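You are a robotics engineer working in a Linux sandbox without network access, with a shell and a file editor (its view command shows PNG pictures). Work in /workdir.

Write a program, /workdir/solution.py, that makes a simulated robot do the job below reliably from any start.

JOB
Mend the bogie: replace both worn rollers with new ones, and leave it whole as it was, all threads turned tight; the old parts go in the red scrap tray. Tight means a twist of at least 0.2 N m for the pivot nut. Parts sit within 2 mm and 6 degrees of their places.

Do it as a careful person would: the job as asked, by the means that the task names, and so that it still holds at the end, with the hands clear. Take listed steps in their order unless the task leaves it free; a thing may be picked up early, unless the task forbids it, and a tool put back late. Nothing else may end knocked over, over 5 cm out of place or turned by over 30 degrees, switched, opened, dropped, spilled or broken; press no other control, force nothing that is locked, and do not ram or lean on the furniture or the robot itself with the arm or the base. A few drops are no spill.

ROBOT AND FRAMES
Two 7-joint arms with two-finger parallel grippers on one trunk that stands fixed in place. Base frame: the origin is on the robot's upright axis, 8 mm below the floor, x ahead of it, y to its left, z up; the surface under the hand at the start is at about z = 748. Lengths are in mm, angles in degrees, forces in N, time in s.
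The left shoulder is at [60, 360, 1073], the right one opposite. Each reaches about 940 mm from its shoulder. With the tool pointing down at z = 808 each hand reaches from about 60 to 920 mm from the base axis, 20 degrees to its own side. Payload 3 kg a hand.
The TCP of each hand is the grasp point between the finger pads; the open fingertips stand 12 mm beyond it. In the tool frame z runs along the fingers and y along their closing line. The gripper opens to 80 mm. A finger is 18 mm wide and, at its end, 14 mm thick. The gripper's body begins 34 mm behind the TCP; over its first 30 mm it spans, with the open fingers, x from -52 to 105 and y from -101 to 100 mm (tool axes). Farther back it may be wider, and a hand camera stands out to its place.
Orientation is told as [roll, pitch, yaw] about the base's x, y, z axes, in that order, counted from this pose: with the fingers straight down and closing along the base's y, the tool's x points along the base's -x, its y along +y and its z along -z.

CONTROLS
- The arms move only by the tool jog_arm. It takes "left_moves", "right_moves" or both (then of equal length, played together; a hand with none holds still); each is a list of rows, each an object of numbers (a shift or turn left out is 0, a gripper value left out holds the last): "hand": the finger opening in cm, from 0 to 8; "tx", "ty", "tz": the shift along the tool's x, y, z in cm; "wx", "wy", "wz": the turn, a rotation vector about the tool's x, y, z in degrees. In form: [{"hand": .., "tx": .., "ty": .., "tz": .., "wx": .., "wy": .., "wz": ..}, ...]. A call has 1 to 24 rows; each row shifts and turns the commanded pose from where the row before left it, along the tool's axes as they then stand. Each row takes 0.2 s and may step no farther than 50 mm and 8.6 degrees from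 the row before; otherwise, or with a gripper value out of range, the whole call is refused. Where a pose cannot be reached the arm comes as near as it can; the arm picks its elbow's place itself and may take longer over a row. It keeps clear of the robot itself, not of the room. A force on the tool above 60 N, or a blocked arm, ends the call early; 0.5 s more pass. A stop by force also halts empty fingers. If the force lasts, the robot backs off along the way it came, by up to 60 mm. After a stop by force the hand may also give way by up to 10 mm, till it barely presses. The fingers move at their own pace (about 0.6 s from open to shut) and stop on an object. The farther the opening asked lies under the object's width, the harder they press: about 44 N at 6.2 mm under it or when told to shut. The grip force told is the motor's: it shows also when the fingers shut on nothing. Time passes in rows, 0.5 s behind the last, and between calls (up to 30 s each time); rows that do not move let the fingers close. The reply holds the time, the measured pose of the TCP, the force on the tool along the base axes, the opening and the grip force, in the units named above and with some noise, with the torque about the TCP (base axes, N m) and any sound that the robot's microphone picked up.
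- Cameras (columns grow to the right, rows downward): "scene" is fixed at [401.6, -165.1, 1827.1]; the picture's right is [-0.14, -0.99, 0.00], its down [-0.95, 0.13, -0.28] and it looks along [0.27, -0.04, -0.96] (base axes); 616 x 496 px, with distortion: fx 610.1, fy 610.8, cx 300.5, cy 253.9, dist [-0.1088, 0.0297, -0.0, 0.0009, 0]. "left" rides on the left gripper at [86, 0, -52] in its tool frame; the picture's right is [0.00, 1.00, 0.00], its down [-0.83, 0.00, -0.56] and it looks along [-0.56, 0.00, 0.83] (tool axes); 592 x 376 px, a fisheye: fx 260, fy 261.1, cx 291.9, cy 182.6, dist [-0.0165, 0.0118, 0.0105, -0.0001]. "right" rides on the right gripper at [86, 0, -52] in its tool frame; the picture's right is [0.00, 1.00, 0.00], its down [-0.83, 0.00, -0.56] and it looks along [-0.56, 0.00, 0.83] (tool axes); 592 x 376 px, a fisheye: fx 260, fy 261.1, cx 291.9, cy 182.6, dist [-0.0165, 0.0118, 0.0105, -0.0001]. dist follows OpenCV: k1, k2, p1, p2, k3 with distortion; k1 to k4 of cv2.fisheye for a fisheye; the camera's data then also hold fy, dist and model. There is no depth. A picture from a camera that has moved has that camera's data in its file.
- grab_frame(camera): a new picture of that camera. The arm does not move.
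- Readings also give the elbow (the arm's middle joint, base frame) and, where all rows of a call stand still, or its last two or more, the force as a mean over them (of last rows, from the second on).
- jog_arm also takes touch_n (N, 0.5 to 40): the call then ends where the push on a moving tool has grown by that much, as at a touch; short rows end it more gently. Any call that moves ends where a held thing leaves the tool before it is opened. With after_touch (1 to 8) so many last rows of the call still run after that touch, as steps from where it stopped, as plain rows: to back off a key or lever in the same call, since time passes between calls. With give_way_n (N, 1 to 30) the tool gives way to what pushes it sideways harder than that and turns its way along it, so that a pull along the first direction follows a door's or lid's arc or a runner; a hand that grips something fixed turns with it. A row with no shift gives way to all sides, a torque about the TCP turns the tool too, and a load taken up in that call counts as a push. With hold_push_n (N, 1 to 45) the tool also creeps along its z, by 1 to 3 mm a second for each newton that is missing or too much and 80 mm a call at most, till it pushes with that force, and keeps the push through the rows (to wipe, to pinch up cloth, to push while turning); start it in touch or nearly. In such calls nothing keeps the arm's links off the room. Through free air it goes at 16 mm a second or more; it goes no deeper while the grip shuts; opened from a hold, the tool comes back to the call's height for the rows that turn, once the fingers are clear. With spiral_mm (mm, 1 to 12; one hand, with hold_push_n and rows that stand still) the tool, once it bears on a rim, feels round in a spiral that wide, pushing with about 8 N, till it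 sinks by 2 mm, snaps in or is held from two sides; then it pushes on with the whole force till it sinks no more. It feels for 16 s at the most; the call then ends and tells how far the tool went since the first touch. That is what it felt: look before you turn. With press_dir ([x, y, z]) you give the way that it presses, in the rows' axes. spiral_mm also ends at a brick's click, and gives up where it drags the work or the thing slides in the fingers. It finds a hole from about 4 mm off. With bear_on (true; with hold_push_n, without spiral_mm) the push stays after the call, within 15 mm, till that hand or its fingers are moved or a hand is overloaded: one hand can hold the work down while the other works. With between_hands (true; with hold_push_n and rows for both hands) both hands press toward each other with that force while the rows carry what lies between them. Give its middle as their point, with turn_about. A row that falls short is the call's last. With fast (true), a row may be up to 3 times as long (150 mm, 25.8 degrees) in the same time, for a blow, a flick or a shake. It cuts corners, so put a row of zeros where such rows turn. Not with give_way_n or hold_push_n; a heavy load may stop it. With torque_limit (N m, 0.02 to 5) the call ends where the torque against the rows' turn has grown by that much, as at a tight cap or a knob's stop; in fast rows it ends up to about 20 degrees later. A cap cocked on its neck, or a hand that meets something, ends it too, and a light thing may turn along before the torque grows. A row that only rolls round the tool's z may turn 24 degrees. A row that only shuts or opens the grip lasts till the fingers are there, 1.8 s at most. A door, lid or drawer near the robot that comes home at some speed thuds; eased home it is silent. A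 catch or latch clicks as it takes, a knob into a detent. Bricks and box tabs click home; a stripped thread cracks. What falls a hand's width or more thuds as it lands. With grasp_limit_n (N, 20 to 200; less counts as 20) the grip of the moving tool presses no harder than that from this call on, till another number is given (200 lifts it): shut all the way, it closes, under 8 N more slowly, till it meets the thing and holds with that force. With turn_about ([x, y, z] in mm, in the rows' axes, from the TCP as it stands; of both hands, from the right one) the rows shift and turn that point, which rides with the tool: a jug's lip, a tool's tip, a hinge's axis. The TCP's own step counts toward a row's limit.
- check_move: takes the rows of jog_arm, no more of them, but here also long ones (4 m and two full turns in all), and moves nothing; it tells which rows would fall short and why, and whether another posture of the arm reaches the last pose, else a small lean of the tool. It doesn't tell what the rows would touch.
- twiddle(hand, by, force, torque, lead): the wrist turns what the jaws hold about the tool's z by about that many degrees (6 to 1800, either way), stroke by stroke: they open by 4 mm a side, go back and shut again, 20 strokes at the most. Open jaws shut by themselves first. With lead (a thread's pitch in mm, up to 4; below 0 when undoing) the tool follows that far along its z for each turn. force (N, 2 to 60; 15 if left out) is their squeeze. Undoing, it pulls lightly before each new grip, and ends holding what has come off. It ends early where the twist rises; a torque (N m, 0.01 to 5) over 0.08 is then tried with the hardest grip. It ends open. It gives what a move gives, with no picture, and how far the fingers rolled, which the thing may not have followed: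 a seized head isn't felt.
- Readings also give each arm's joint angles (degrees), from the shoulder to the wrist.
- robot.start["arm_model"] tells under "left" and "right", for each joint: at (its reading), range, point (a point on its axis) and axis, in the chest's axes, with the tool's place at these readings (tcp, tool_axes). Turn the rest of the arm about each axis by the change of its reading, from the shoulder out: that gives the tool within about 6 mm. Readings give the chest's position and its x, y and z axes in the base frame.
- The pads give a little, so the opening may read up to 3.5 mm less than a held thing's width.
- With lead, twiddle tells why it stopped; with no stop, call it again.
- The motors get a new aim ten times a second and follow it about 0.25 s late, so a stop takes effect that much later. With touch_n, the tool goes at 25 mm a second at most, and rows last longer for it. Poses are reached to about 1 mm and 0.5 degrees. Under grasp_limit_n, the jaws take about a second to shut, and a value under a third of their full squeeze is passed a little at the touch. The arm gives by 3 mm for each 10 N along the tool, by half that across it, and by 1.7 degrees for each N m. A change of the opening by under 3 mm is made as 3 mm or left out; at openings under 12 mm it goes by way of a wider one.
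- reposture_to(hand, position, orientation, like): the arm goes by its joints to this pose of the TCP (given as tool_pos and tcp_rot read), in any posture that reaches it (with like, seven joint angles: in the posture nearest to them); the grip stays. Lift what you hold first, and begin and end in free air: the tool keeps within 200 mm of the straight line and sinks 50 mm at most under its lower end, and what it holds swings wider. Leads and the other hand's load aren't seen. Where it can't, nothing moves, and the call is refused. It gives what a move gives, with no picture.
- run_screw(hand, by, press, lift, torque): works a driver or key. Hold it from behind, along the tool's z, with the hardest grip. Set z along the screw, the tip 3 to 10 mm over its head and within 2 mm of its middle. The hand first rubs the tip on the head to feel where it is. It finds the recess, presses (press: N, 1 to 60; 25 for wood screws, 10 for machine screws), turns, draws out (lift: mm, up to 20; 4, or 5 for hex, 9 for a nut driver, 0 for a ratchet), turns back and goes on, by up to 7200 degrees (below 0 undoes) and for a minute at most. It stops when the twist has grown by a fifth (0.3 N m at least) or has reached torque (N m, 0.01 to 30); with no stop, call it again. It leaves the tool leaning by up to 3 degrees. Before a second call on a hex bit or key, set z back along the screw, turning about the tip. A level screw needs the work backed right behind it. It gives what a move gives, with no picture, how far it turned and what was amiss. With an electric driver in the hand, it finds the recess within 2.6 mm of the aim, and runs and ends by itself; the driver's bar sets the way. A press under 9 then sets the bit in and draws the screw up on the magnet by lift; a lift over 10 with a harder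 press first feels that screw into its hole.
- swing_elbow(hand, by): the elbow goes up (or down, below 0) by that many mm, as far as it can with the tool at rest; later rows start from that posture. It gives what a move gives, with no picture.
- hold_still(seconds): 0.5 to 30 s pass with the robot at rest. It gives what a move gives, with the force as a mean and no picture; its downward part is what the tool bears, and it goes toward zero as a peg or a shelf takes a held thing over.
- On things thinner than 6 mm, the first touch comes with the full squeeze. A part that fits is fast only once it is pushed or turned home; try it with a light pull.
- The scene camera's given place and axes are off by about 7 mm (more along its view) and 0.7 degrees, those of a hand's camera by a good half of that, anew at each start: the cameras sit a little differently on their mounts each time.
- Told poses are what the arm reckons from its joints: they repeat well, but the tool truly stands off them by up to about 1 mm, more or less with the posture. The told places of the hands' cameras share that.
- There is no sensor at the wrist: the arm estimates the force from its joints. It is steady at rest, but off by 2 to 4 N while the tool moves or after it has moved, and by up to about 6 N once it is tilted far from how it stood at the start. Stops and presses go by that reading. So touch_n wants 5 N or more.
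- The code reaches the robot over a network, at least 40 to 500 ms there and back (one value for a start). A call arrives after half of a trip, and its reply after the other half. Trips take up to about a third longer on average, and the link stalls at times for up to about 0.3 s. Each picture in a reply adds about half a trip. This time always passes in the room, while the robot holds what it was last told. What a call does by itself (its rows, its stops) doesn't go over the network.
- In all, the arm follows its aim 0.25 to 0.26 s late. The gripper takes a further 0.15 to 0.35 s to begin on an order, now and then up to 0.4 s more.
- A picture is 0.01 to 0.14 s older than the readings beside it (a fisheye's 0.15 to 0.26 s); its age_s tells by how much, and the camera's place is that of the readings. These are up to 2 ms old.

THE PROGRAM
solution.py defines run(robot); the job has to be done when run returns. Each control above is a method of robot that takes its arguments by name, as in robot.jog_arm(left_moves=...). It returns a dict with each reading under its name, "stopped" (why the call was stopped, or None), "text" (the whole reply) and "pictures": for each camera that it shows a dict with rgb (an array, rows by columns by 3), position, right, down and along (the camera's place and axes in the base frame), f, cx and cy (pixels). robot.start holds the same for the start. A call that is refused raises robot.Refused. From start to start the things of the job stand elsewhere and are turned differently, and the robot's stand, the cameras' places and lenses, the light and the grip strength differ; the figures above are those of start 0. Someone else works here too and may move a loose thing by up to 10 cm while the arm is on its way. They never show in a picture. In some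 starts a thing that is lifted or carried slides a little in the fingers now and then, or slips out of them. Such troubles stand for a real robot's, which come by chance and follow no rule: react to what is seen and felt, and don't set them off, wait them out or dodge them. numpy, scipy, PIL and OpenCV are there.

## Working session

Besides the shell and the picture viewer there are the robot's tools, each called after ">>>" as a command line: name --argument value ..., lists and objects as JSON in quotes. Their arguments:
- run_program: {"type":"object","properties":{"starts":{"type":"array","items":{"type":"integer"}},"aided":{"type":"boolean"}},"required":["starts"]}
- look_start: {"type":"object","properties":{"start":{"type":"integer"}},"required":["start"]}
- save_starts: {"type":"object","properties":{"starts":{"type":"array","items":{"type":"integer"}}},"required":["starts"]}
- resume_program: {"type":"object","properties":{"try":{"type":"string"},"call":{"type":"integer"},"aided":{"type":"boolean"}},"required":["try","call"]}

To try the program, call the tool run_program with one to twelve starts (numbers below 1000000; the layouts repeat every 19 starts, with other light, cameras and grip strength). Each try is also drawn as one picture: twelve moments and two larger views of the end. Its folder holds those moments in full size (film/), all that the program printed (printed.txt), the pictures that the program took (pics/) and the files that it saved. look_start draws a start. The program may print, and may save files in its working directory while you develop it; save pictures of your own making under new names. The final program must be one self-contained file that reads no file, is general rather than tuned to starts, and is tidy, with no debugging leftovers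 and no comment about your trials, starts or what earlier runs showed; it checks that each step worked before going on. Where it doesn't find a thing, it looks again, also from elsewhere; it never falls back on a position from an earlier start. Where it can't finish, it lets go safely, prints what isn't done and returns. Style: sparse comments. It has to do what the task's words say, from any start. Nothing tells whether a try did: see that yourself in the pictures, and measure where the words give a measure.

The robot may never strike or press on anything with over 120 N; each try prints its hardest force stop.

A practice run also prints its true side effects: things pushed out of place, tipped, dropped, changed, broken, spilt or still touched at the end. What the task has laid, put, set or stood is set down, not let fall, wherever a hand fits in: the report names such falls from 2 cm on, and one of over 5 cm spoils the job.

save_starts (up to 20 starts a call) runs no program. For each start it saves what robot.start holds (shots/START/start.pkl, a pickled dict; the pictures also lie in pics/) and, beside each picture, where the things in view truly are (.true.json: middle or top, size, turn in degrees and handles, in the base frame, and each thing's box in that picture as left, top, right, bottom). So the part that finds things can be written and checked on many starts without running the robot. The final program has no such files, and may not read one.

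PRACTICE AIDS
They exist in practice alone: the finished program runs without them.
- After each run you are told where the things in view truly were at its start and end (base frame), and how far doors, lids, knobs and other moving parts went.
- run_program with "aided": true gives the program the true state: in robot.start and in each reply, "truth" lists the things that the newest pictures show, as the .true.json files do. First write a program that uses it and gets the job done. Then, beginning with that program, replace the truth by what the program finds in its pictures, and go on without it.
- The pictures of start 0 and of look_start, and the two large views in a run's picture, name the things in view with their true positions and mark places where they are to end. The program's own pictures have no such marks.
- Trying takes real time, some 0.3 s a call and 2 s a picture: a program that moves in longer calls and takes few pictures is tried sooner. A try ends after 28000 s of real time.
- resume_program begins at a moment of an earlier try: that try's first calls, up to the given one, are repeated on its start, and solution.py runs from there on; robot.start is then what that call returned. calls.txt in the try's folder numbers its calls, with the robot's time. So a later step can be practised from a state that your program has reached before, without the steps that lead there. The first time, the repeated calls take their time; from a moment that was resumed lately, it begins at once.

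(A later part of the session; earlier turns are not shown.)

```bash
cd /workdir; cut -c1-230 runs/011_start0/trace.txt
```

```text
>> survey 
1   jog_arm t1 r [480.0 -400.1 1079.8] [0.0 0.0 0.0] w80.2 F[2 -0 1] q[-4 -22 -1 141 -0 62 -5]  
2   jog_arm t4 l [559.5 261.7 1110.5] [0.0 -15.0 -15.0] w80.2 F[1 0 -2] q[28 -16 -16 134 -5 46 -0]  
3   jog_arm t5 l [560.4 258.9 1110.4] [0.0 -15.1 -15.0] w80.2 F[1 1 -3] q[28 -16 -16 134 -5 46 0]  
4   pic#0 left side plate [740 -228 852] y-97 t0; new roller [660 -120 778] y-164 t0; new roller [831 -90 778] y-111 t0; pivot nut [740 -228 865] y-97 t0; worn roller [745 -181 816] y-97 t0; worn roller [734 -276 816] y-97 t0; red
5   jog_arm t7 l [479.7 400.4 1079.7] [-0.2 0.0 -0.3] w80.2 F[-1 0 -2] q[20 -24 -23 140 -10 62 3]  
6   jog_arm t9 r [559.6 -260.0 1110.2] [0.1 -15.0 15.0] w80.2 F[-1 -1 2] q[5 -16 6 134 4 46 -6]  
7   pic#1 right 
8   jog_arm t12 r [479.9 -400.6 1080.7] [-0.2 -0.2 0.2] w80.2 F[0 1 0] q[-4 -22 -2 141 -1 62 -5]  
9   jog_arm t16 l [672.1 -170.5 1001.1] [0.2 -29.8 -40.9] w80.2 F[1 1 -0] q[41 38 -1 83 0 28 0]  
10   jog_arm t17 l [673.7 -170.2 1003.9] [-0.1 -30.1 -41.1] w80.2 F[0 2 -1] q[41 38 -0 83 0 28 -1]  
11   pic#2 left wheel leaflet [1033 -223 881] y-97 t0
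12   jog_arm t19 l [718.3 -146.1 952.8] [-0.2 -39.9 -75.8] w80.2 F[1 1 0] q[13 52 32 76 10 28 -56]  
13   pic#3 left 
14   jog_arm t24 l [477.8 399.1 1080.4] [-0.1 -0.3 0.1] w80.2 F[-0 -0 -1] q[-8 -23 2 141 1 61 -6]  
15   jog_arm t26 r [715.5 -232.7 992.6] [0.1 -10.0 10.9] w80.2 F[1 -0 0] q[5 20 6 106 -3 44 2]  
16   pic#4 right 
17   jog_arm t31 r [738.3 -227.6 960.8] [-0.3 0.1 122.0] w80.2 F[0 -0 1] q[-8 33 23 91 -14 59 -103]  
18   pic#5 right 
19   jog_arm t34 r [739.6 -228.7 924.3] [0.4 0.1 82.5] w80.2 F[-0 0 2] q[-2 35 15 91 -11 55 -65]  
20   pic#6 right 
21   jog_arm t37 r [739.0 -228.4 923.7] [-0.1 0.0 27.0] w80.2 F[1 -2 -1] q[6 34 6 92 -4 54 -14]  
22   pic#7 right 
23   jog_arm t40 r [738.7 -227.6 921.2] [0.2 -0.1 -37.7] w80.2 F[1 -0 2] q[15 34 -5 92 4 54 47]  
24   pic#8 right 
25   jog_arm t43 r [739.9 -229.1 891.9] [0.0 0.1 -7.8] w46.0 F[1 1 0] q[11 37 0 92 0 51 19]  
26   jog_arm t45 r [739.7 -228.7 869.6] [0.0 0.1 -7.9] w46.0 F[2 0 1] q[11 39 0 93 0 49 19] {'touch_n': 7} STOP stopped in row 8 (right hand): the force on the tool changed by as much as was asked; the commanded pose now lies on t
27   jog_arm t46 r [739.2 -228.5 916.6] [0.0 0.1 -7.8] w46.0 F[-1 0 -1] q[11 34 0 92 0 53 19]  
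-- measure_bogie [739.6 -228.3 852.3] y82.5 l0.0 ag0.90 co0.70 ERR [-0.4 -0.3 0.3] dy-0.5 tilt0 mounts [3.49 0.58 2.61 -0.18 0.16 0.19] [-1.86 -2.56 1.92 -0.31 -0.02 0.03] helper ag 0.80
-- recognise scrap tray True seated=False [725.7 -448.9 766.3] y82.0 l0.0 ag0.64 co0.70 ERR [-2.3 0.1 0.3] dy-1.0 tilt0
-- sits_at new roller False [732.8 -276.1 817.7] y82.6 l0.0 ag0.15 co0.17 ERR [72.8 -156.1 39.7] dy0.0 tilt0
-- sits_at new roller False [745.5 -180.4 820.5] y82.4 l0.0 ag0.12 co0.08 ERR [85.5 -60.4 42.5] dy0.0 tilt0
-- recognise new roller True seated=False [830.2 -93.3 778.3] y2.3 l0.0 ag0.53 co0.67 ERR [-0.8 -3.3 0.3] dy0.0 tilt0
-- sits_at new roller False [732.8 -276.1 817.7] y82.6 l0.0 ag0.15 co0.17 ERR [72.8 -156.1 39.7] dy0.0 tilt0
-- sits_at new roller False [745.5 -180.4 820.5] y82.4 l0.0 ag0.12 co0.08 ERR [85.5 -60.4 42.5] dy0.0 tilt0
-- recognise new roller True seated=False [660.7 -119.9 778.3] y2.0 l0.0 ag0.55 co0.62 ERR [0.7 0.1 0.3] dy0.0 tilt0
>> transfer pivot nut
>> pick pivot nut
>> unscrew 
28   jog_arm t48 r [739.4 -228.9 948.4] [0.0 0.1 -7.8] w46.0 F[0 0 0] q[11 32 0 91 0 57 19]  
29   jog_arm t52 r [739.1 -228.7 948.7] [-0.1 0.0 82.7] w50.2 F[1 -1 1] q[-2 33 15 91 -10 57 -66]  
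30   jog_arm t53 r [739.7 -228.5 922.8] [-0.1 0.0 82.7] w50.2 F[0 -0 0] q[-1 35 15 92 -10 54 -66]  
31   pic#9 right 
-- see_nut gap -0.3 [739.6 -228.3 864.8] y22.7 l0.0 ag0.81 co0.50 ERR [-0.4 -0.3 -0.2] dy-0.3 tilt0
32   jog_arm t55 r [740.1 -228.2 897.3] [-0.1 0.0 82.1] w44.1 F[0 -0 1] q[-1 37 14 92 -11 52 -65]  
33   jog_arm t57 r [738.3 -228.2 873.0] [0.0 0.0 82.6] w44.1 F[0 -1 2] q[-1 39 14 93 -12 49 -65] {'touch_n': 7} 
34   jog_arm t58 r [739.9 -228.6 873.0] [0.0 0.0 83.1] w44.1 F[0 -0 1] q[-1 39 14 92 -12 50 -66]  
35   twiddle t125 r [739.5 -228.6 878.1] [0.7 0.1 -136.6] w38.4 F[0 1 -0] q[-20 45 38 92 -34 54 -194] {'by': -1800, 'force': 45, 'lead': -2}  rolled -860.0
36   jog_arm t127 r [739.5 -228.5 878.0] [0.7 0.1 -136.6] w44.5 F[0 1 -0] q[-20 45 38 92 -34 54 -194]  
37   jog_arm t128 r [739.7 -228.7 908.4] [0.7 0.2 -136.6] w44.5 F[0 1 1] q[-21 43 40 92 -32 57 -194]  
38   jog_arm t129 r [739.6 -228.4 948.7] [0.8 0.2 -136.7] w44.5 F[1 1 2] q[-22 40 42 90 -30 61 -196]  
39   jog_arm t134 r [740.0 -228.4 948.3] [0.3 -0.1 82.5] w50.5 F[1 -1 0] q[-4 34 18 91 -11 58 -65]  
40   jog_arm t135 r [739.4 -228.8 923.1] [-0.2 -0.1 82.6] w50.5 F[-0 0 0] q[-4 35 17 92 -12 54 -64]  
41   pic#10 right pivot nut [740 -228 869] y43 t0
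-- see_nut gap 4.6 [739.6 -228.3 869.4] y41.3 l0.0 ag0.85 co0.31 ERR [-0.4 -0.3 0.4] dy-1.7 tilt0
42   jog_arm t138 r [739.6 -228.0 901.6] [-0.1 0.0 41.1] w44.5 F[0 -0 2] q[3 36 10 92 -8 52 -26]  
43   jog_arm t140 r [739.7 -228.5 877.2] [-0.1 0.0 41.2] w44.5 F[0 0 2] q[3 38 10 93 -8 50 -26] {'touch_n': 7} 
44   twiddle t207 r [739.5 -228.6 883.3] [-0.2 0.7 -138.2] w38.4 F[1 1 1] q[-21 45 40 92 -33 55 -192] {'by': -1800, 'force': 45, 'lead': -2}  rolled -900.0
45   jog_arm t208 r [739.5 -228.6 883.3] [-0.2 0.7 -138.2] w44.5 F[1 1 0] q[-21 45 40 92 -33 55 -192]  
46   jog_arm t209 r [739.4 -228.8 913.2] [-0.2 0.7 -138.2] w44.5 F[0 -0 0] q[-22 43 41 92 -31 57 -193]  
47   jog_arm t210 r [739.4 -228.3 948.4] [-0.2 0.7 -138.2] w44.5 F[2 1 2] q[-23 40 43 90 -29 61 -194]  
48   jog_arm t216 r [739.7 -228.8 948.3] [0.0 -0.1 82.5] w50.5 F[1 1 0] q[-4 34 19 91 -12 58 -65]  
49   jog_arm t217 r [739.6 -228.8 922.9] [0.0 0.0 82.6] w50.5 F[1 1 -0] q[-4 35 18 92 -13 55 -64]  
50   pic#11 right pivot nut [740 -228 874] y-138 t0
-- see_nut gap 9.6 [739.6 -228.3 874.4] y42.1 l0.0 ag0.95 co0.06 ERR [-0.4 -0.3 0.4] dy0.1 tilt0
51   jog_arm t220 r [739.6 -227.7 907.3] [0.1 0.1 42.2] w44.5 F[0 2 3] q[2 36 11 92 -8 53 -27]  
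52   jog_arm t222 r [739.6 -228.6 882.4] [0.1 0.1 42.2] w44.5 F[2 2 3] q[2 38 10 93 -8 50 -26] {'touch_n': 7} 
53   twiddle t259 r [739.7 -228.4 889.8] [0.1 -0.1 -137.7] w24.3 F[1 -0 0] q[-21 45 40 91 -33 57 -193] {'by': -1800, 'force': 45, 'lead': -2} STOP it has come off its thread and is still held rolled -540.0
54   jog_arm t260 r [739.7 -228.4 889.7] [0.1 -0.1 -137.7] w24.3 F[1 -0 -0] q[-21 45 40 91 -33 57 -193]  
55   jog_arm t261 r [739.9 -227.9 907.2] [0.1 -0.1 -137.7] w24.3 F[1 1 -0] q[-22 44 41 91 -32 58 -193]  
56   jog_arm t262 r [739.6 -227.9 947.8] [0.1 -0.1 -137.7] w24.3 F[1 -0 0] q[-23 41 43 90 -30 62 -194]  
>> put 
57   jog_arm t268 r [611.7 -276.9 948.3] [0.1 0.0 68.5] w24.3 F[1 0 0] q[-15 12 24 124 -7 45 -55]  
58   jog_arm t270 r [579.9 -289.1 947.7] [-0.1 -0.2 30.1] w24.3 F[2 1 1] q[-12 6 20 131 -3 43 -20]  
59   pic#12 right pivot nut [580 -289 940] y-150 t0
-- check_grip held [-2.8 -0.0 9.3] [-0.0 176.4 0.1] | [582.4 -287.7 938.4] y30.1 l3.8 ag0.98 co0.05 ERR [2.4 1.3 -1.6] dy0.1 tilt0
60   jog_arm t272 r [577.5 -288.7 780.6] [0.3 3.7 30.1] w24.3 F[-0 0 0] q[-8 29 14 128 -18 28 -9]  
61   pic#13 right pivot nut [577 -289 773] y-150 t4
-- check_grip held [-2.5 -0.1 9.0] [-0.0 179.1 0.1] | [579.2 -287.8 771.5] y30.1 l2.8 ag0.90 co-0.17 ERR [2.2 1.2 -1.5] dy0.1 tilt4
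62   jog_arm t274 r [577.4 -290.2 772.3] [-0.1 1.2 30.0] w24.3 F[0 1 -0] q[-8 30 14 130 -19 23 -9]  
63   jog_arm t275 r [578.1 -289.5 763.6] [0.2 0.8 30.0] w24.3 F[-0 0 0] q[-8 31 13 130 -19 22 -9] {'touch_n': 7} STOP stopped in row 5 (right hand): the force on the tool changed by as much as was asked; the commanded pose now lie
64   jog_arm t277 r [578.1 -289.4 763.6] [0.2 0.8 30.0] w50.5 F[0 1 -0] q[-8 31 13 130 -19 22 -9]  
65   jog_arm t278 r [577.6 -289.4 788.2] [0.2 0.8 30.0] w50.5 F[1 -0 -1] q[-9 28 15 131 -17 24 -10]  
66   jog_arm t279 r [578.0 -289.5 828.1] [0.2 0.7 30.0] w50.5 F[1 -0 2] q[-11 22 18 132 -14 29 -12]  
67   pic#14 right pivot nut [578 -289 756] y-150 t0
-- follow pivot nut True [577.4 -289.0 755.8] y29.7 l0.0 ag0.92 co0.34 ERR [-0.6 -0.0 -0.2] dy-0.3 tilt0
>> transfer side plate
>> pick side plate
-- best_grip right [739.6 -228.3 860.8] yaw 82 tilt 0
68   jog_arm t281 r [578.0 -289.4 948.2] [0.2 0.7 30.0] w50.5 F[-1 1 1] q[-14 6 22 131 -4 44 -20]  
69   jog_arm t284 r [739.1 -228.7 947.8] [0.3 0.2 82.6] w71.4 F[0 2 2] q[-10 35 26 91 -17 59 -62]  
70   jog_arm t285 r [739.9 -228.2 916.5] [-0.3 -0.3 82.5] w71.4 F[-0 2 1] q[-10 37 25 92 -18 54 -61]  
71   jog_arm t286 r [740.1 -228.4 902.2] [0.2 0.2 82.5] w71.4 F[-1 1 1] q[-9 39 24 92 -19 54 -61]  
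72   jog_arm t290 r [739.6 -228.3 860.4] [0.1 0.2 82.5] w71.4 F[0 1 3] q[-8 42 23 92 -20 50 -60] {'touch_n': 7} 
73   jog_arm t291 r [739.6 -228.4 860.4] [-0.2 0.1 82.5] w45.2 F[1 0 3] q[-8 42 23 92 -20 50 -60]  
74   jog_arm t293 r [740.0 -228.3 903.7] [-0.2 0.1 82.5] w45.2 F[-0 -0 -3] q[-9 38 24 92 -18 54 -61]  
75   jog_arm t294 r [739.7 -228.4 948.9] [-0.2 0.1 82.5] w45.2 F[0 -1 -2] q[-10 35 25 91 -17 58 -62]  
>> put 
76   jog_arm t297 r [620.0 32.2 948.3] [0.0 0.2 60.2] w45.2 F[-0 1 -2] q[13 34 27 93 -17 58 -15]  
77   pic#15 right side plate [620 32 940] y-119 t0; axle grease tin [928 282 790] y-76 t0
-- check_grip held [0.4 0.1 7.3] [0.3 179.6 -0.4] | [619.7 31.9 941.0] y60.4 l0.3 ag0.89 co0.78 ERR [-0.3 -0.1 1.0] dy-0.6 tilt0
78   jog_arm t300 r [621.0 32.0 775.0] [-0.3 0.1 59.6] w45.2 F[0 -0 -1] q[17 50 20 92 -24 42 -11]  
79   pic#16 right side plate [621 32 767] y-120 t0
-- check_grip held [0.5 -0.1 7.1] [-0.1 180.0 -0.4] | [620.9 31.4 767.9] y59.5 l0.1 ag0.83 co0.78 ERR [-0.1 -0.6 0.9] dy-0.5 tilt0
80   jog_arm t302 r [619.7 32.2 767.9] [-0.3 0.0 60.1] w45.2 F[0 0 -1] q[18 51 20 92 -24 41 -11]  
81   jog_arm t303 r [619.8 32.6 761.3] [-0.3 0.1 60.1] w45.6 F[-0 0 -2] q[18 51 20 92 -24 41 -11] {'touch_n': 7} STOP stopped in row 4 (right hand): the force on the tool changed by as much as was asked; the commanded pose now lie
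82   jog_arm t304 r [619.9 32.7 761.4] [-0.3 0.1 60.1] w71.4 F[-1 1 1] q[18 51 20 92 -24 41 -11]  
83   jog_arm t306 r [619.3 32.2 786.5] [-0.3 0.1 60.1] w71.4 F[-1 -0 -0] q[17 48 21 93 -23 43 -11]  
84   jog_arm t307 r [619.7 32.4 825.6] [-0.3 0.0 60.1] w71.4 F[0 1 1] q[16 44 22 94 -22 46 -12]  
85   pic#17 right side plate [620 33 753] y-119 t0
-- follow side plate True [619.6 32.7 753.3] y60.1 l0.0 ag0.94 co0.76 ERR [-0.4 -0.3 0.3] dy-0.9 tilt0
>> transfer worn roller
>> pick worn roller
-- best_grip right [733.3 -275.9 834.3] yaw -75 tilt 0
86   jog_arm t309 r [619.7 32.0 949.2] [-0.3 0.0 60.1] w71.4 F[-1 2 -1] q[14 33 26 93 -17 57 -15]  
87   jog_arm t314 r [733.2 -275.9 947.9] [-0.1 -0.1 -75.0] w80.2 F[-1 1 2] q[10 30 -3 95 2 55 81]  
88   jog_arm t316 r [733.0 -275.8 889.5] [-0.1 -0.1 -74.9] w80.2 F[-0 -0 1] q[10 34 -3 97 2 49 81]  
89   jog_arm t317 r [733.1 -275.6 876.6] [-0.1 -0.1 -75.0] w80.2 F[0 0 1] q[10 36 -3 97 2 48 81]  
90   jog_arm t320 r [733.4 -275.3 834.5] [0.1 0.3 -75.0] w80.2 F[0 1 2] q[8 40 -1 97 2 44 81] {'touch_n': 7} 
91   jog_arm t322 r [733.4 -275.4 834.5] [0.1 0.3 -75.0] w58.1 F[0 1 2] q[8 40 -1 96 2 44 81]  
92   jog_arm t325 r [733.2 -276.6 939.0] [0.1 0.3 -75.0] w58.1 F[-0 0 -4] q[8 30 -2 96 1 54 81]  
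93   jog_arm t326 r [733.2 -276.6 948.6] [0.1 0.3 -74.9] w58.1 F[0 -0 -4] q[8 30 -2 95 1 55 81]  
>> put 
94   jog_arm t329 r [756.8 -400.4 947.7] [0.2 0.3 -15.9] w58.1 F[0 1 -3] q[-8 33 5 89 -3 58 14]  
95   pic#18 right worn roller [758 -401 930] y-38 t0; hand cleaner tin [818 -782 790] y-119 t0; bearing retainer bottle [1053 -670 829] y-113 t0
-- check_grip held [-0.6 -0.1 17.8] [176.4 35.1 2.8] | [757.3 -400.6 929.9] y141.6 l1.4 ag0.84 co0.71 ERR [-0.7 0.4 -0.1] dy0.0 tilt0
-- follow scrap tray True [727.0 -448.3 766.3] y82.6 l0.0 ag1.00 co0.96 ERR [-1.0 0.7 0.3] dy-0.4 tilt0
96   jog_arm t331 r [757.6 -402.0 815.2] [0.0 1.6 -15.5] w58.1 F[1 1 -3] q[-7 46 4 89 -4 47 14]  
97   pic#19 right worn roller [758 -402 797] y-38 t1
-- check_grip held [-0.3 0.1 17.8] [-176.5 -35.1 -2.3] | [757.4 -401.9 797.4] y142.0 l0.3 ag0.74 co0.68 ERR [-0.6 0.1 0.4] dy0.0 tilt1
98   jog_arm t333 r [758.2 -400.6 807.2] [0.6 1.6 -15.5] w58.1 F[0 1 -2] q[-7 47 4 88 -3 46 14]  
99   jog_arm t334 r [757.3 -400.4 801.2] [0.5 1.6 -15.5] w58.1 F[1 2 -2] q[-7 47 4 88 -3 46 14] {'touch_n': 7} STOP stopped in row 4 (right hand): the force on the tool changed by as much as was asked; the commanded pose now lies 
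100   jog_arm t335 r [757.5 -400.3 801.4] [0.1 1.5 -15.5] w80.2 F[1 2 1] q[-7 47 4 88 -4 46 14]  
101   jog_arm t337 r [757.5 -400.3 826.1] [0.1 1.6 -15.5] w80.2 F[1 1 -0] q[-7 45 4 89 -4 48 14]  
102   jog_arm t338 r [756.6 -401.1 866.3] [0.1 1.4 -15.5] w80.2 F[1 0 1] q[-7 41 4 90 -3 51 14]  
103   pic#20 right worn roller [758 -400 782] y-38 t0
-- follow worn roller True [756.1 -399.8 782.3] y142.9 l0.0 ag0.65 co0.75 ERR [-1.9 0.2 0.3] dy0.0 tilt0
>> transfer worn roller
>> pick worn roller
-- best_grip right [745.8 -180.8 834.3] yaw 60 tilt 0
104   jog_arm t340 r [756.1 -400.6 947.5] [0.1 1.4 -15.5] w80.2 F[0 -0 2] q[-7 34 5 88 -2 60 14]  
105   jog_arm t343 r [744.9 -180.7 948.5] [-0.1 0.1 60.3] w80.2 F[0 -2 1] q[-1 37 20 86 -14 60 -38]  
106   jog_arm t345 r [746.8 -181.2 889.1] [0.1 -0.3 60.1] w80.2 F[-0 0 1] q[-0 42 19 87 -15 54 -38]  
107   jog_arm t346 r [745.4 -180.9 877.0] [-0.1 0.2 59.6] w80.2 F[0 0 0] q[0 42 18 88 -15 53 -36]  
108   jog_arm t349 r [745.9 -180.5 833.4] [-0.1 0.2 60.1] w80.2 F[1 -1 3] q[1 46 17 87 -16 49 -36] {'touch_n': 7} 
109   jog_arm t351 r [745.7 -180.6 833.6] [-0.1 -0.1 60.2] w58.1 F[1 -0 2] q[1 46 17 87 -16 49 -36]  
110   jog_arm t354 r [746.1 -181.0 937.9] [0.0 -0.1 60.2] w58.1 F[-0 -0 -2] q[-0 37 19 86 -13 58 -38]  
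111   jog_arm t355 r [745.5 -181.2 948.7] [0.0 -0.1 60.2] w58.1 F[-0 -0 -3] q[-1 37 19 86 -13 60 -38]  
>> put 
112   jog_arm t358 r [720.8 -499.7 948.1] [-0.2 0.0 15.5] w58.1 F[2 2 -2] q[-19 29 8 96 -5 55 -24]  
113   pic#21 right worn roller [721 -500 931] y-142 t0
-- check_grip held [0.2 0.1 16.8] [-34.7 -176.5 0.3] | [720.5 -499.7 931.3] y37.8 l0.2 ag0.80 co0.64 ERR [-0.5 0.3 0.3] dy0.0 tilt0
-- follow scrap tray True [727.7 -448.7 766.3] y82.7 l0.0 ag0.96 co0.77 ERR [-0.3 0.3 0.3] dy-0.3 tilt0
114   jog_arm t360 r [721.0 -499.5 813.7] [0.1 -0.3 15.1] w58.1 F[1 1 -1] q[-18 42 7 97 -6 41 -23]  
115   pic#22 right worn roller [721 -499 796] y-142 t0
-- check_grip held [0.4 0.2 17.0] [34.7 176.4 -0.1] | [720.7 -499.4 796.7] y37.4 l0.5 ag0.68 co0.55 ERR [-0.3 -0.4 0.7] dy0.0 tilt0
116   jog_arm t362 r [720.8 -499.8 806.6] [-0.2 0.1 15.5] w58.1 F[0 -0 -0] q[-18 43 6 97 -7 41 -23]  
117   jog_arm t363 r [720.5 -500.0 799.7] [-0.1 0.1 15.5] w58.1 F[0 0 -0] q[-18 43 6 97 -7 40 -23] {'touch_n': 7} STOP stopped in row 4 (right hand): the force on the tool changed by as much as was asked; the commanded pose now li
118   jog_arm t365 r [720.6 -500.0 799.8] [-0.2 0.1 15.5] w80.2 F[0 0 2] q[-18 43 6 96 -7 40 -23]  
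119   jog_arm t366 r [720.6 -499.6 824.4] [-0.1 0.1 15.5] w80.2 F[0 1 0] q[-18 41 6 97 -6 42 -24]  
120   jog_arm t368 r [720.8 -500.4 864.9] [-0.1 0.0 15.5] w80.2 F[1 1 1] q[-18 36 7 98 -6 46 -24]  
121   pic#23 right worn roller [721 -500 782] y-142 t0
-- follow worn roller True [720.4 -500.0 782.3] y37.7 l0.0 ag0.81 co0.56 ERR [-0.6 -0.0 0.3] dy0.0 tilt0
>> transfer new roller
>> pick new roller
-- best_grip right [830.2 -93.3 796.3] yaw 15 tilt 10
122   jog_arm t369 r [720.8 -500.0 948.2] [-0.1 0.1 15.5] w80.2 F[0 0 0] q[-18 29 8 96 -5 55 -25]  
123   jog_arm t373 r [805.4 -100.1 946.8] [0.0 -9.9 14.6] w80.2 F[0 0 0] q[12 47 10 70 -10 54 10]  
124   jog_arm t374 r [805.0 -100.2 948.2] [0.1 -9.9 15.2] w80.2 F[0 0 0] q[12 47 11 70 -10 54 9]  
125   pic#24 right 
-- follow new roller True [831.4 -89.4 778.3] y7.8 l0.0 ag0.84 co0.75 ERR [0.4 0.6 0.3] dy0.0 tilt0
126   jog_arm t375 r [830.2 -89.6 948.6] [-0.2 -10.1 20.5] w80.2 F[-0 2 1] q[13 55 11 56 -11 60 3]  
127   jog_arm t377 r [832.5 -89.2 851.6] [-0.2 -10.2 20.4] w80.2 F[0 1 1] q[14 62 10 56 -11 52 3]  
128   pic#25 right release spray can [1175 162 849] y-79 t0
-- follow new roller True [831.0 -89.9 778.3] y10.6 l0.0 ag0.81 co0.69 ERR [0.0 0.1 0.3] dy0.0 tilt0
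129   jog_arm t378 r [830.7 -89.5 837.8] [0.2 -9.5 23.4] w80.2 F[0 1 1] q[13 64 11 55 -11 52 -0]  
130   jog_arm t381 r [831.3 -90.0 796.6] [0.1 -10.5 23.4] w80.2 F[-0 0 3] q[13 68 11 54 -11 48 -0] {'touch_n': 7} 
131   pic#26 right 
-- follow new roller True [831.0 -89.9 778.3] y8.5 l0.0 ag0.77 co0.75 ERR [0.0 0.1 0.3] dy0.0 tilt0
132   jog_arm t383 r [831.2 -90.0 796.7] [0.1 -10.5 23.4] w58.1 F[-0 -0 3] q[13 68 11 54 -11 48 -0]  
133   jog_arm t385 r [830.8 -89.8 816.4] [0.1 -10.5 23.4] w58.1 F[0 0 -2] q[13 66 11 56 -11 49 -0]  
134   jog_arm t386 r [831.4 -90.0 948.5] [0.1 -10.5 23.4] w58.1 F[-0 1 -2] q[13 55 12 56 -10 60 -1]  
>> put 
135   jog_arm t389 r [732.9 -275.8 948.7] [0.4 -10.3 52.1] w58.1 F[0 2 -1] q[-15 29 24 102 -5 44 -44]  
136   pic#27 right new roller [733 -276 930] y-83 t0
-- check_grip held [3.6 0.1 17.7] [22.1 -169.9 -1.5] | [732.5 -276.0 930.6] y37.3 l1.7 ag0.88 co0.70 ERR [-0.5 0.0 0.6] dy0.0 tilt0
137   jog_arm t391 r [733.7 -275.0 920.4] [-0.4 -8.6 52.3] w58.1 F[-0 -0 -2] q[-13 31 22 102 -8 43 -42]  
138   pic#28 right new roller [733 -276 902] y-83 t2
-- check_grip held [4.3 -0.2 17.6] [22.3 -171.0 -1.4] | [733.0 -276.4 902.4] y37.4 l1.0 ag0.91 co0.69 ERR [-0.0 -0.4 0.4] dy0.0 tilt2
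139   jog_arm t392 r [734.2 -274.2 912.3] [-0.2 -7.9 52.3] w58.1 F[-0 -0 -2] q[-13 32 21 102 -8 43 -42]  
140   jog_arm t394 r [735.3 -274.2 889.5] [0.2 -7.8 52.2] w58.1 F[1 0 -1] q[-12 35 21 101 -9 41 -42] {'touch_n': 7} STOP stopped in row 8 (right hand): the force on the tool changed by as much as was asked; the commanded pose now 
141   jog_arm t400 r [733.9 -275.3 834.8] [0.1 -9.2 52.8] w58.1 F[1 1 -0] q[-12 40 20 102 -10 34 -42] {'hold_push_n': 12, 'spiral_mm': 5} STOP stopped in row 4 (right hand): it sank and bears again, or is held from two sides; the 
142   jog_arm t402 r [733.8 -275.3 834.9] [0.0 -9.2 52.8] w80.2 F[1 2 2] q[-12 40 20 102 -10 34 -42]  
143   jog_arm t403 r [733.8 -275.8 859.9] [0.0 -9.2 52.8] w80.2 F[0 1 -1] q[-13 37 20 102 -9 36 -43]  
144   jog_arm t404 r [733.6 -275.5 899.7] [0.0 -9.2 52.8] w80.2 F[1 0 -0] q[-14 33 22 102 -7 40 -43]  
145   pic#29 right new roller [734 -276 816] y-82 t0
-- sits_at new roller True [732.3 -276.0 816.8] y37.7 l0.0 ag0.66 co0.66 ERR [-1.7 0.0 0.8] dy0.0 tilt0
>> transfer new roller
>> pick new roller
-- best_grip right [660.7 -119.9 796.3] yaw 15 tilt 0
146   jog_arm t406 r [733.3 -275.3 948.7] [0.1 -9.2 52.8] w80.2 F[0 0 1] q[-14 29 23 102 -6 46 -44]  
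147   jog_arm t408 r [660.9 -120.0 947.7] [0.0 0.0 15.1] w80.2 F[-1 -1 0] q[7 25 17 104 -9 52 12]  
148   pic#30 right 
-- follow new roller True [660.0 -120.7 778.3] y6.7 l0.0 ag0.69 co0.64 ERR [-0.0 -0.7 0.3] dy0.0 tilt0
149   jog_arm t410 r [660.8 -120.5 851.5] [-0.2 -0.1 19.4] w80.2 F[-0 -0 -0] q[8 34 15 105 -13 42 10]  
150   pic#31 right 
-- follow new roller True [660.1 -120.5 778.3] y8.7 l0.0 ag0.69 co0.66 ERR [0.1 -0.5 0.3] dy0.0 tilt0
151   jog_arm t412 r [659.9 -120.4 838.1] [0.1 0.3 21.8] w80.2 F[0 0 -0] q[8 36 15 105 -13 41 8]  
152   jog_arm t415 r [659.9 -120.7 796.6] [0.2 -0.1 21.8] w80.2 F[0 -0 1] q[9 40 14 104 -14 37 9] {'touch_n': 7} 
153   pic#32 right 
-- follow new roller True [660.6 -120.0 778.3] y9.9 l0.0 ag0.72 co0.69 ERR [0.6 0.0 0.3] dy0.0 tilt0
154   jog_arm t417 r [659.8 -120.6 796.7] [0.2 -0.1 21.8] w57.8 F[0 -0 1] q[9 40 14 104 -14 37 9]  
155   jog_arm t418 r [660.0 -120.8 816.5] [0.2 -0.1 21.7] w57.8 F[-0 0 -4] q[8 38 14 105 -14 39 9]  
156   jog_arm t420 r [659.1 -120.7 948.6] [0.2 -0.1 21.8] w57.8 F[1 1 -4] q[6 25 17 104 -9 52 6]  
>> put 
157   jog_arm t422 r [745.1 -182.2 948.2] [-0.1 -0.1 64.3] w57.8 F[-0 1 -3] q[-2 37 21 86 -14 60 -42]  
158   pic#33 right new roller [745 -182 930] y-122 t0
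-- check_grip held [-0.7 -0.3 17.9] [-18.6 177.4 -0.0] | [745.7 -181.6 930.3] y52.4 l1.7 ag0.66 co0.60 ERR [0.7 0.4 0.3] dy0.0 tilt0
159   jog_arm t424 r [746.5 -180.4 920.5] [0.4 1.4 64.7] w57.8 F[-0 -1 -4] q[-2 40 22 85 -17 59 -41]  
160   pic#34 right new roller [746 -180 902] y-121 t2
-- check_grip held [-0.5 -0.0 17.9] [-18.6 177.6 -0.5] | [746.4 -180.3 902.6] y52.7 l0.6 ag0.68 co0.61 ERR [0.4 -0.3 0.6] dy0.0 tilt2
161   jog_arm t425 r [744.8 -180.3 912.4] [-0.2 1.7 64.2] w57.8 F[-1 -1 -2] q[-2 40 21 86 -18 58 -40]  
162   jog_arm t426 r [745.9 -180.6 912.3] [-0.2 1.7 64.2] w57.8 F[-1 -1 -3] q[-2 40 21 86 -18 58 -40]  
163   jog_arm t430 r [745.6 -180.8 872.7] [0.0 1.2 64.3] w57.8 F[1 2 -2] q[-1 44 20 86 -18 54 -39] {'touch_n': 7} STOP stopped in row 12 (right hand): the force on the tool changed by as much as was asked; the commanded pose now l
164   jog_arm t440 r [745.4 -182.1 834.6] [0.2 0.9 64.9] w57.8 F[1 -1 -1] q[-1 47 19 86 -19 50 -40] {'hold_push_n': 12, 'spiral_mm': 5} STOP stopped in row 4 (right hand): it sank and bears again, or is held from two sides; the co
165   jog_arm t442 r [745.5 -182.1 834.8] [0.1 0.9 64.9] w79.8 F[1 -1 1] q[-1 47 19 86 -19 50 -40]  
166   jog_arm t443 r [745.4 -181.8 859.6] [0.2 0.9 64.9] w79.8 F[1 0 -0] q[-1 45 20 87 -18 53 -40]  
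167   jog_arm t444 r [745.6 -182.0 900.0] [0.1 0.8 64.9] w79.8 F[0 1 1] q[-2 41 21 86 -17 56 -41]  
168   pic#35 right new roller [746 -181 816] y-121 t0
-- sits_at new roller True [746.0 -180.1 814.9] y52.2 l0.0 ag0.55 co0.38 ERR [-0.0 0.9 -1.1] dy0.0 tilt0
>> transfer side plate
>> pick side plate
-- best_grip right [619.6 32.7 761.8] yaw 60 tilt 0
169   jog_arm t446 r [745.6 -182.1 948.2] [0.1 0.8 64.9] w79.8 F[0 0 2] q[-2 38 22 85 -16 61 -42]  
170   jog_arm t448 r [620.0 33.5 947.6] [-0.1 0.0 60.1] w70.7 F[1 0 2] q[14 33 25 93 -16 57 -16]  
171   pic#36 right 
-- follow side plate True [620.0 32.8 753.3] y60.2 l0.0 ag0.99 co0.79 ERR [0.0 -0.2 0.3] dy-0.8 tilt0
172   jog_arm t450 r [619.3 32.2 816.7] [0.0 0.0 60.1] w70.7 F[1 1 1] q[17 45 20 94 -21 45 -13]  
173   pic#37 right 
-- follow side plate True [619.9 32.8 753.3] y60.1 l0.0 ag0.95 co0.76 ERR [-0.1 -0.2 0.3] dy-0.9 tilt0
174   jog_arm t452 r [619.6 33.3 803.4] [0.0 0.0 60.1] w70.7 F[-0 1 2] q[18 46 20 94 -21 44 -13]  
175   jog_arm t455 r [620.0 32.8 761.8] [0.0 0.0 60.1] w70.7 F[-1 0 2] q[19 51 18 92 -22 41 -12] {'touch_n': 7} 
176   pic#38 right 
-- follow side plate True [619.4 32.4 753.3] y60.5 l0.0 ag0.76 co0.75 ERR [-0.6 -0.6 0.3] dy-0.5 tilt0
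177   jog_arm t457 r [620.0 32.8 761.8] [0.0 0.0 60.1] w45.2 F[-1 0 3] q[19 51 18 92 -22 41 -12]  
178   jog_arm t458 r [620.3 32.4 782.0] [0.0 0.0 60.1] w45.2 F[-1 -1 -4] q[18 49 19 93 -22 42 -13]  
179   jog_arm t460 r [620.1 32.8 947.8] [0.0 0.0 60.1] w45.2 F[0 -0 -3] q[14 33 26 93 -16 57 -16]  
>> put 
180   jog_arm t463 r [741.1 -227.6 948.7] [0.2 0.0 82.2] w45.2 F[2 -0 -2] q[-8 35 24 90 -16 59 -62]  
181   jog_arm t464 r [739.4 -227.4 948.7] [0.2 0.0 82.2] w45.2 F[2 0 -2] q[-8 34 24 91 -16 58 -62]  
182   pic#39 right side plate [739 -228 940] y-97 t0
-- check_grip held [0.6 0.0 8.5] [-0.6 -180.0 0.0] | [739.3 -228.0 940.2] y82.6 l0.2 ag0.37 co0.61 ERR [0.3 -0.0 0.2] dy-0.4 tilt0
183   jog_arm t466 r [739.9 -227.6 904.1] [-0.4 0.0 82.2] w45.2 F[1 2 -2] q[-8 38 23 92 -17 53 -61]  
184   pic#40 right side plate [740 -228 895] y-97 t0
-- check_grip held [0.6 0.0 8.5] [-0.6 -180.0 0.0] | [739.9 -228.2 895.6] y82.6 l0.4 ag0.41 co0.64 ERR [-0.1 -0.2 0.6] dy-0.4 tilt0
185   jog_arm t468 r [739.2 -227.5 896.6] [0.1 0.0 82.2] w45.2 F[1 1 -2] q[-8 39 22 92 -17 53 -61]  
186   jog_arm t471 r [739.9 -227.5 860.5] [0.1 0.0 82.2] w45.2 F[0 -0 1] q[-7 42 21 92 -19 50 -61] {'touch_n': 7} STOP stopped in row 11 (right hand): the force on the tool changed by as much as was asked; the commanded pose now l
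187   jog_arm t472 r [740.0 -227.4 860.7] [0.1 0.0 82.2] w71.4 F[0 -0 4] q[-7 42 21 92 -19 50 -61]  
188   jog_arm t474 r [739.6 -227.9 885.1] [0.1 0.0 82.2] w71.4 F[2 1 -0] q[-7 40 22 92 -18 52 -61]  
189   jog_arm t475 r [739.3 -227.6 926.3] [0.0 0.0 81.8] w71.4 F[1 -0 1] q[-8 36 23 92 -16 56 -62]  
190   pic#41 right 
-- sits_at side plate True [739.9 -227.5 851.7] y82.1 l0.0 ag0.91 co0.71 ERR [-0.1 0.5 -0.3] dy-0.9 tilt0
>> tighten 
>> transfer pivot nut
>> pick pivot nut
-- best_grip right [577.4 -289.0 762.6] yaw 30 tilt 0
191   jog_arm t476 r [739.2 -227.4 947.8] [0.1 0.0 81.8] w71.4 F[0 1 -1] q[-8 34 23 91 -15 58 -62]  
192   jog_arm t479 r [577.5 -289.8 947.8] [-0.1 0.0 29.7] w50.5 F[1 0 2] q[-11 6 18 132 -3 43 -20]  
193   pic#42 right 
-- follow pivot nut True [577.3 -289.2 755.8] y29.6 l0.0 ag0.92 co0.49 ERR [-0.7 -0.2 -0.2] dy-0.4 tilt0
194   jog_arm t481 r [577.3 -288.2 817.8] [-0.1 0.0 29.8] w50.5 F[0 1 1] q[-7 23 14 132 -12 26 -13]  
195   pic#43 right 
-- follow pivot nut True [577.3 -289.5 755.8] y30.2 l0.0 ag0.79 co0.35 ERR [-0.7 -0.5 -0.2] dy0.2 tilt0
196   jog_arm t482 r [577.4 -290.1 804.7] [-0.1 0.1 30.3] w50.5 F[1 1 2] q[-7 24 13 132 -13 25 -13]  
197   jog_arm t485 r [576.9 -289.3 762.4] [0.3 -0.3 30.3] w50.5 F[1 1 2] q[-5 31 11 130 -16 20 -12] {'touch_n': 7} 
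198   pic#44 right 
-- sits_at pivot nut False [739.6 -228.3 877.3] y82.5 l0.0 ag0.00 co0.00 ERR [161.6 60.7 121.3] dy-7.5 tilt0
-- recognise pivot nut True seated=False [720.9 -435.5 759.8] y-7.9 l0.0 ag0.62 co0.29 ERR [142.9 -146.5 3.8] dy22.1 tilt0
-- follow pivot nut False [720.9 -435.5 759.8] y-7.9 l0.0 ag0.62 co0.29 ERR [142.9 -146.5 3.8] dy22.1 tilt0
>> pick pivot nut
-- best_grip None
-- best_grip None
-- best_grip None
!! TROUBLE in pick : no hand can get at the pivot nut
>> recover 
!! TROUBLE in recover : jog_arm was refused: 8.02 is not a number from 0 to 8
>> recover 
!! TROUBLE in recover : jog_arm was refused: 8.02 is not a number from 0 to 8
>> withdraw 
199   jog_arm t488 r [576.8 -288.0 948.9] [0.3 -0.3 30.3] w50.5 F[2 -0 0] q[-11 6 19 132 -2 43 -21]  
200   jog_arm t490 r [479.9 -399.6 1080.6] [0.0 0.0 -0.2] w50.5 F[1 1 1] q[-18 -23 11 140 5 62 -9]  
```

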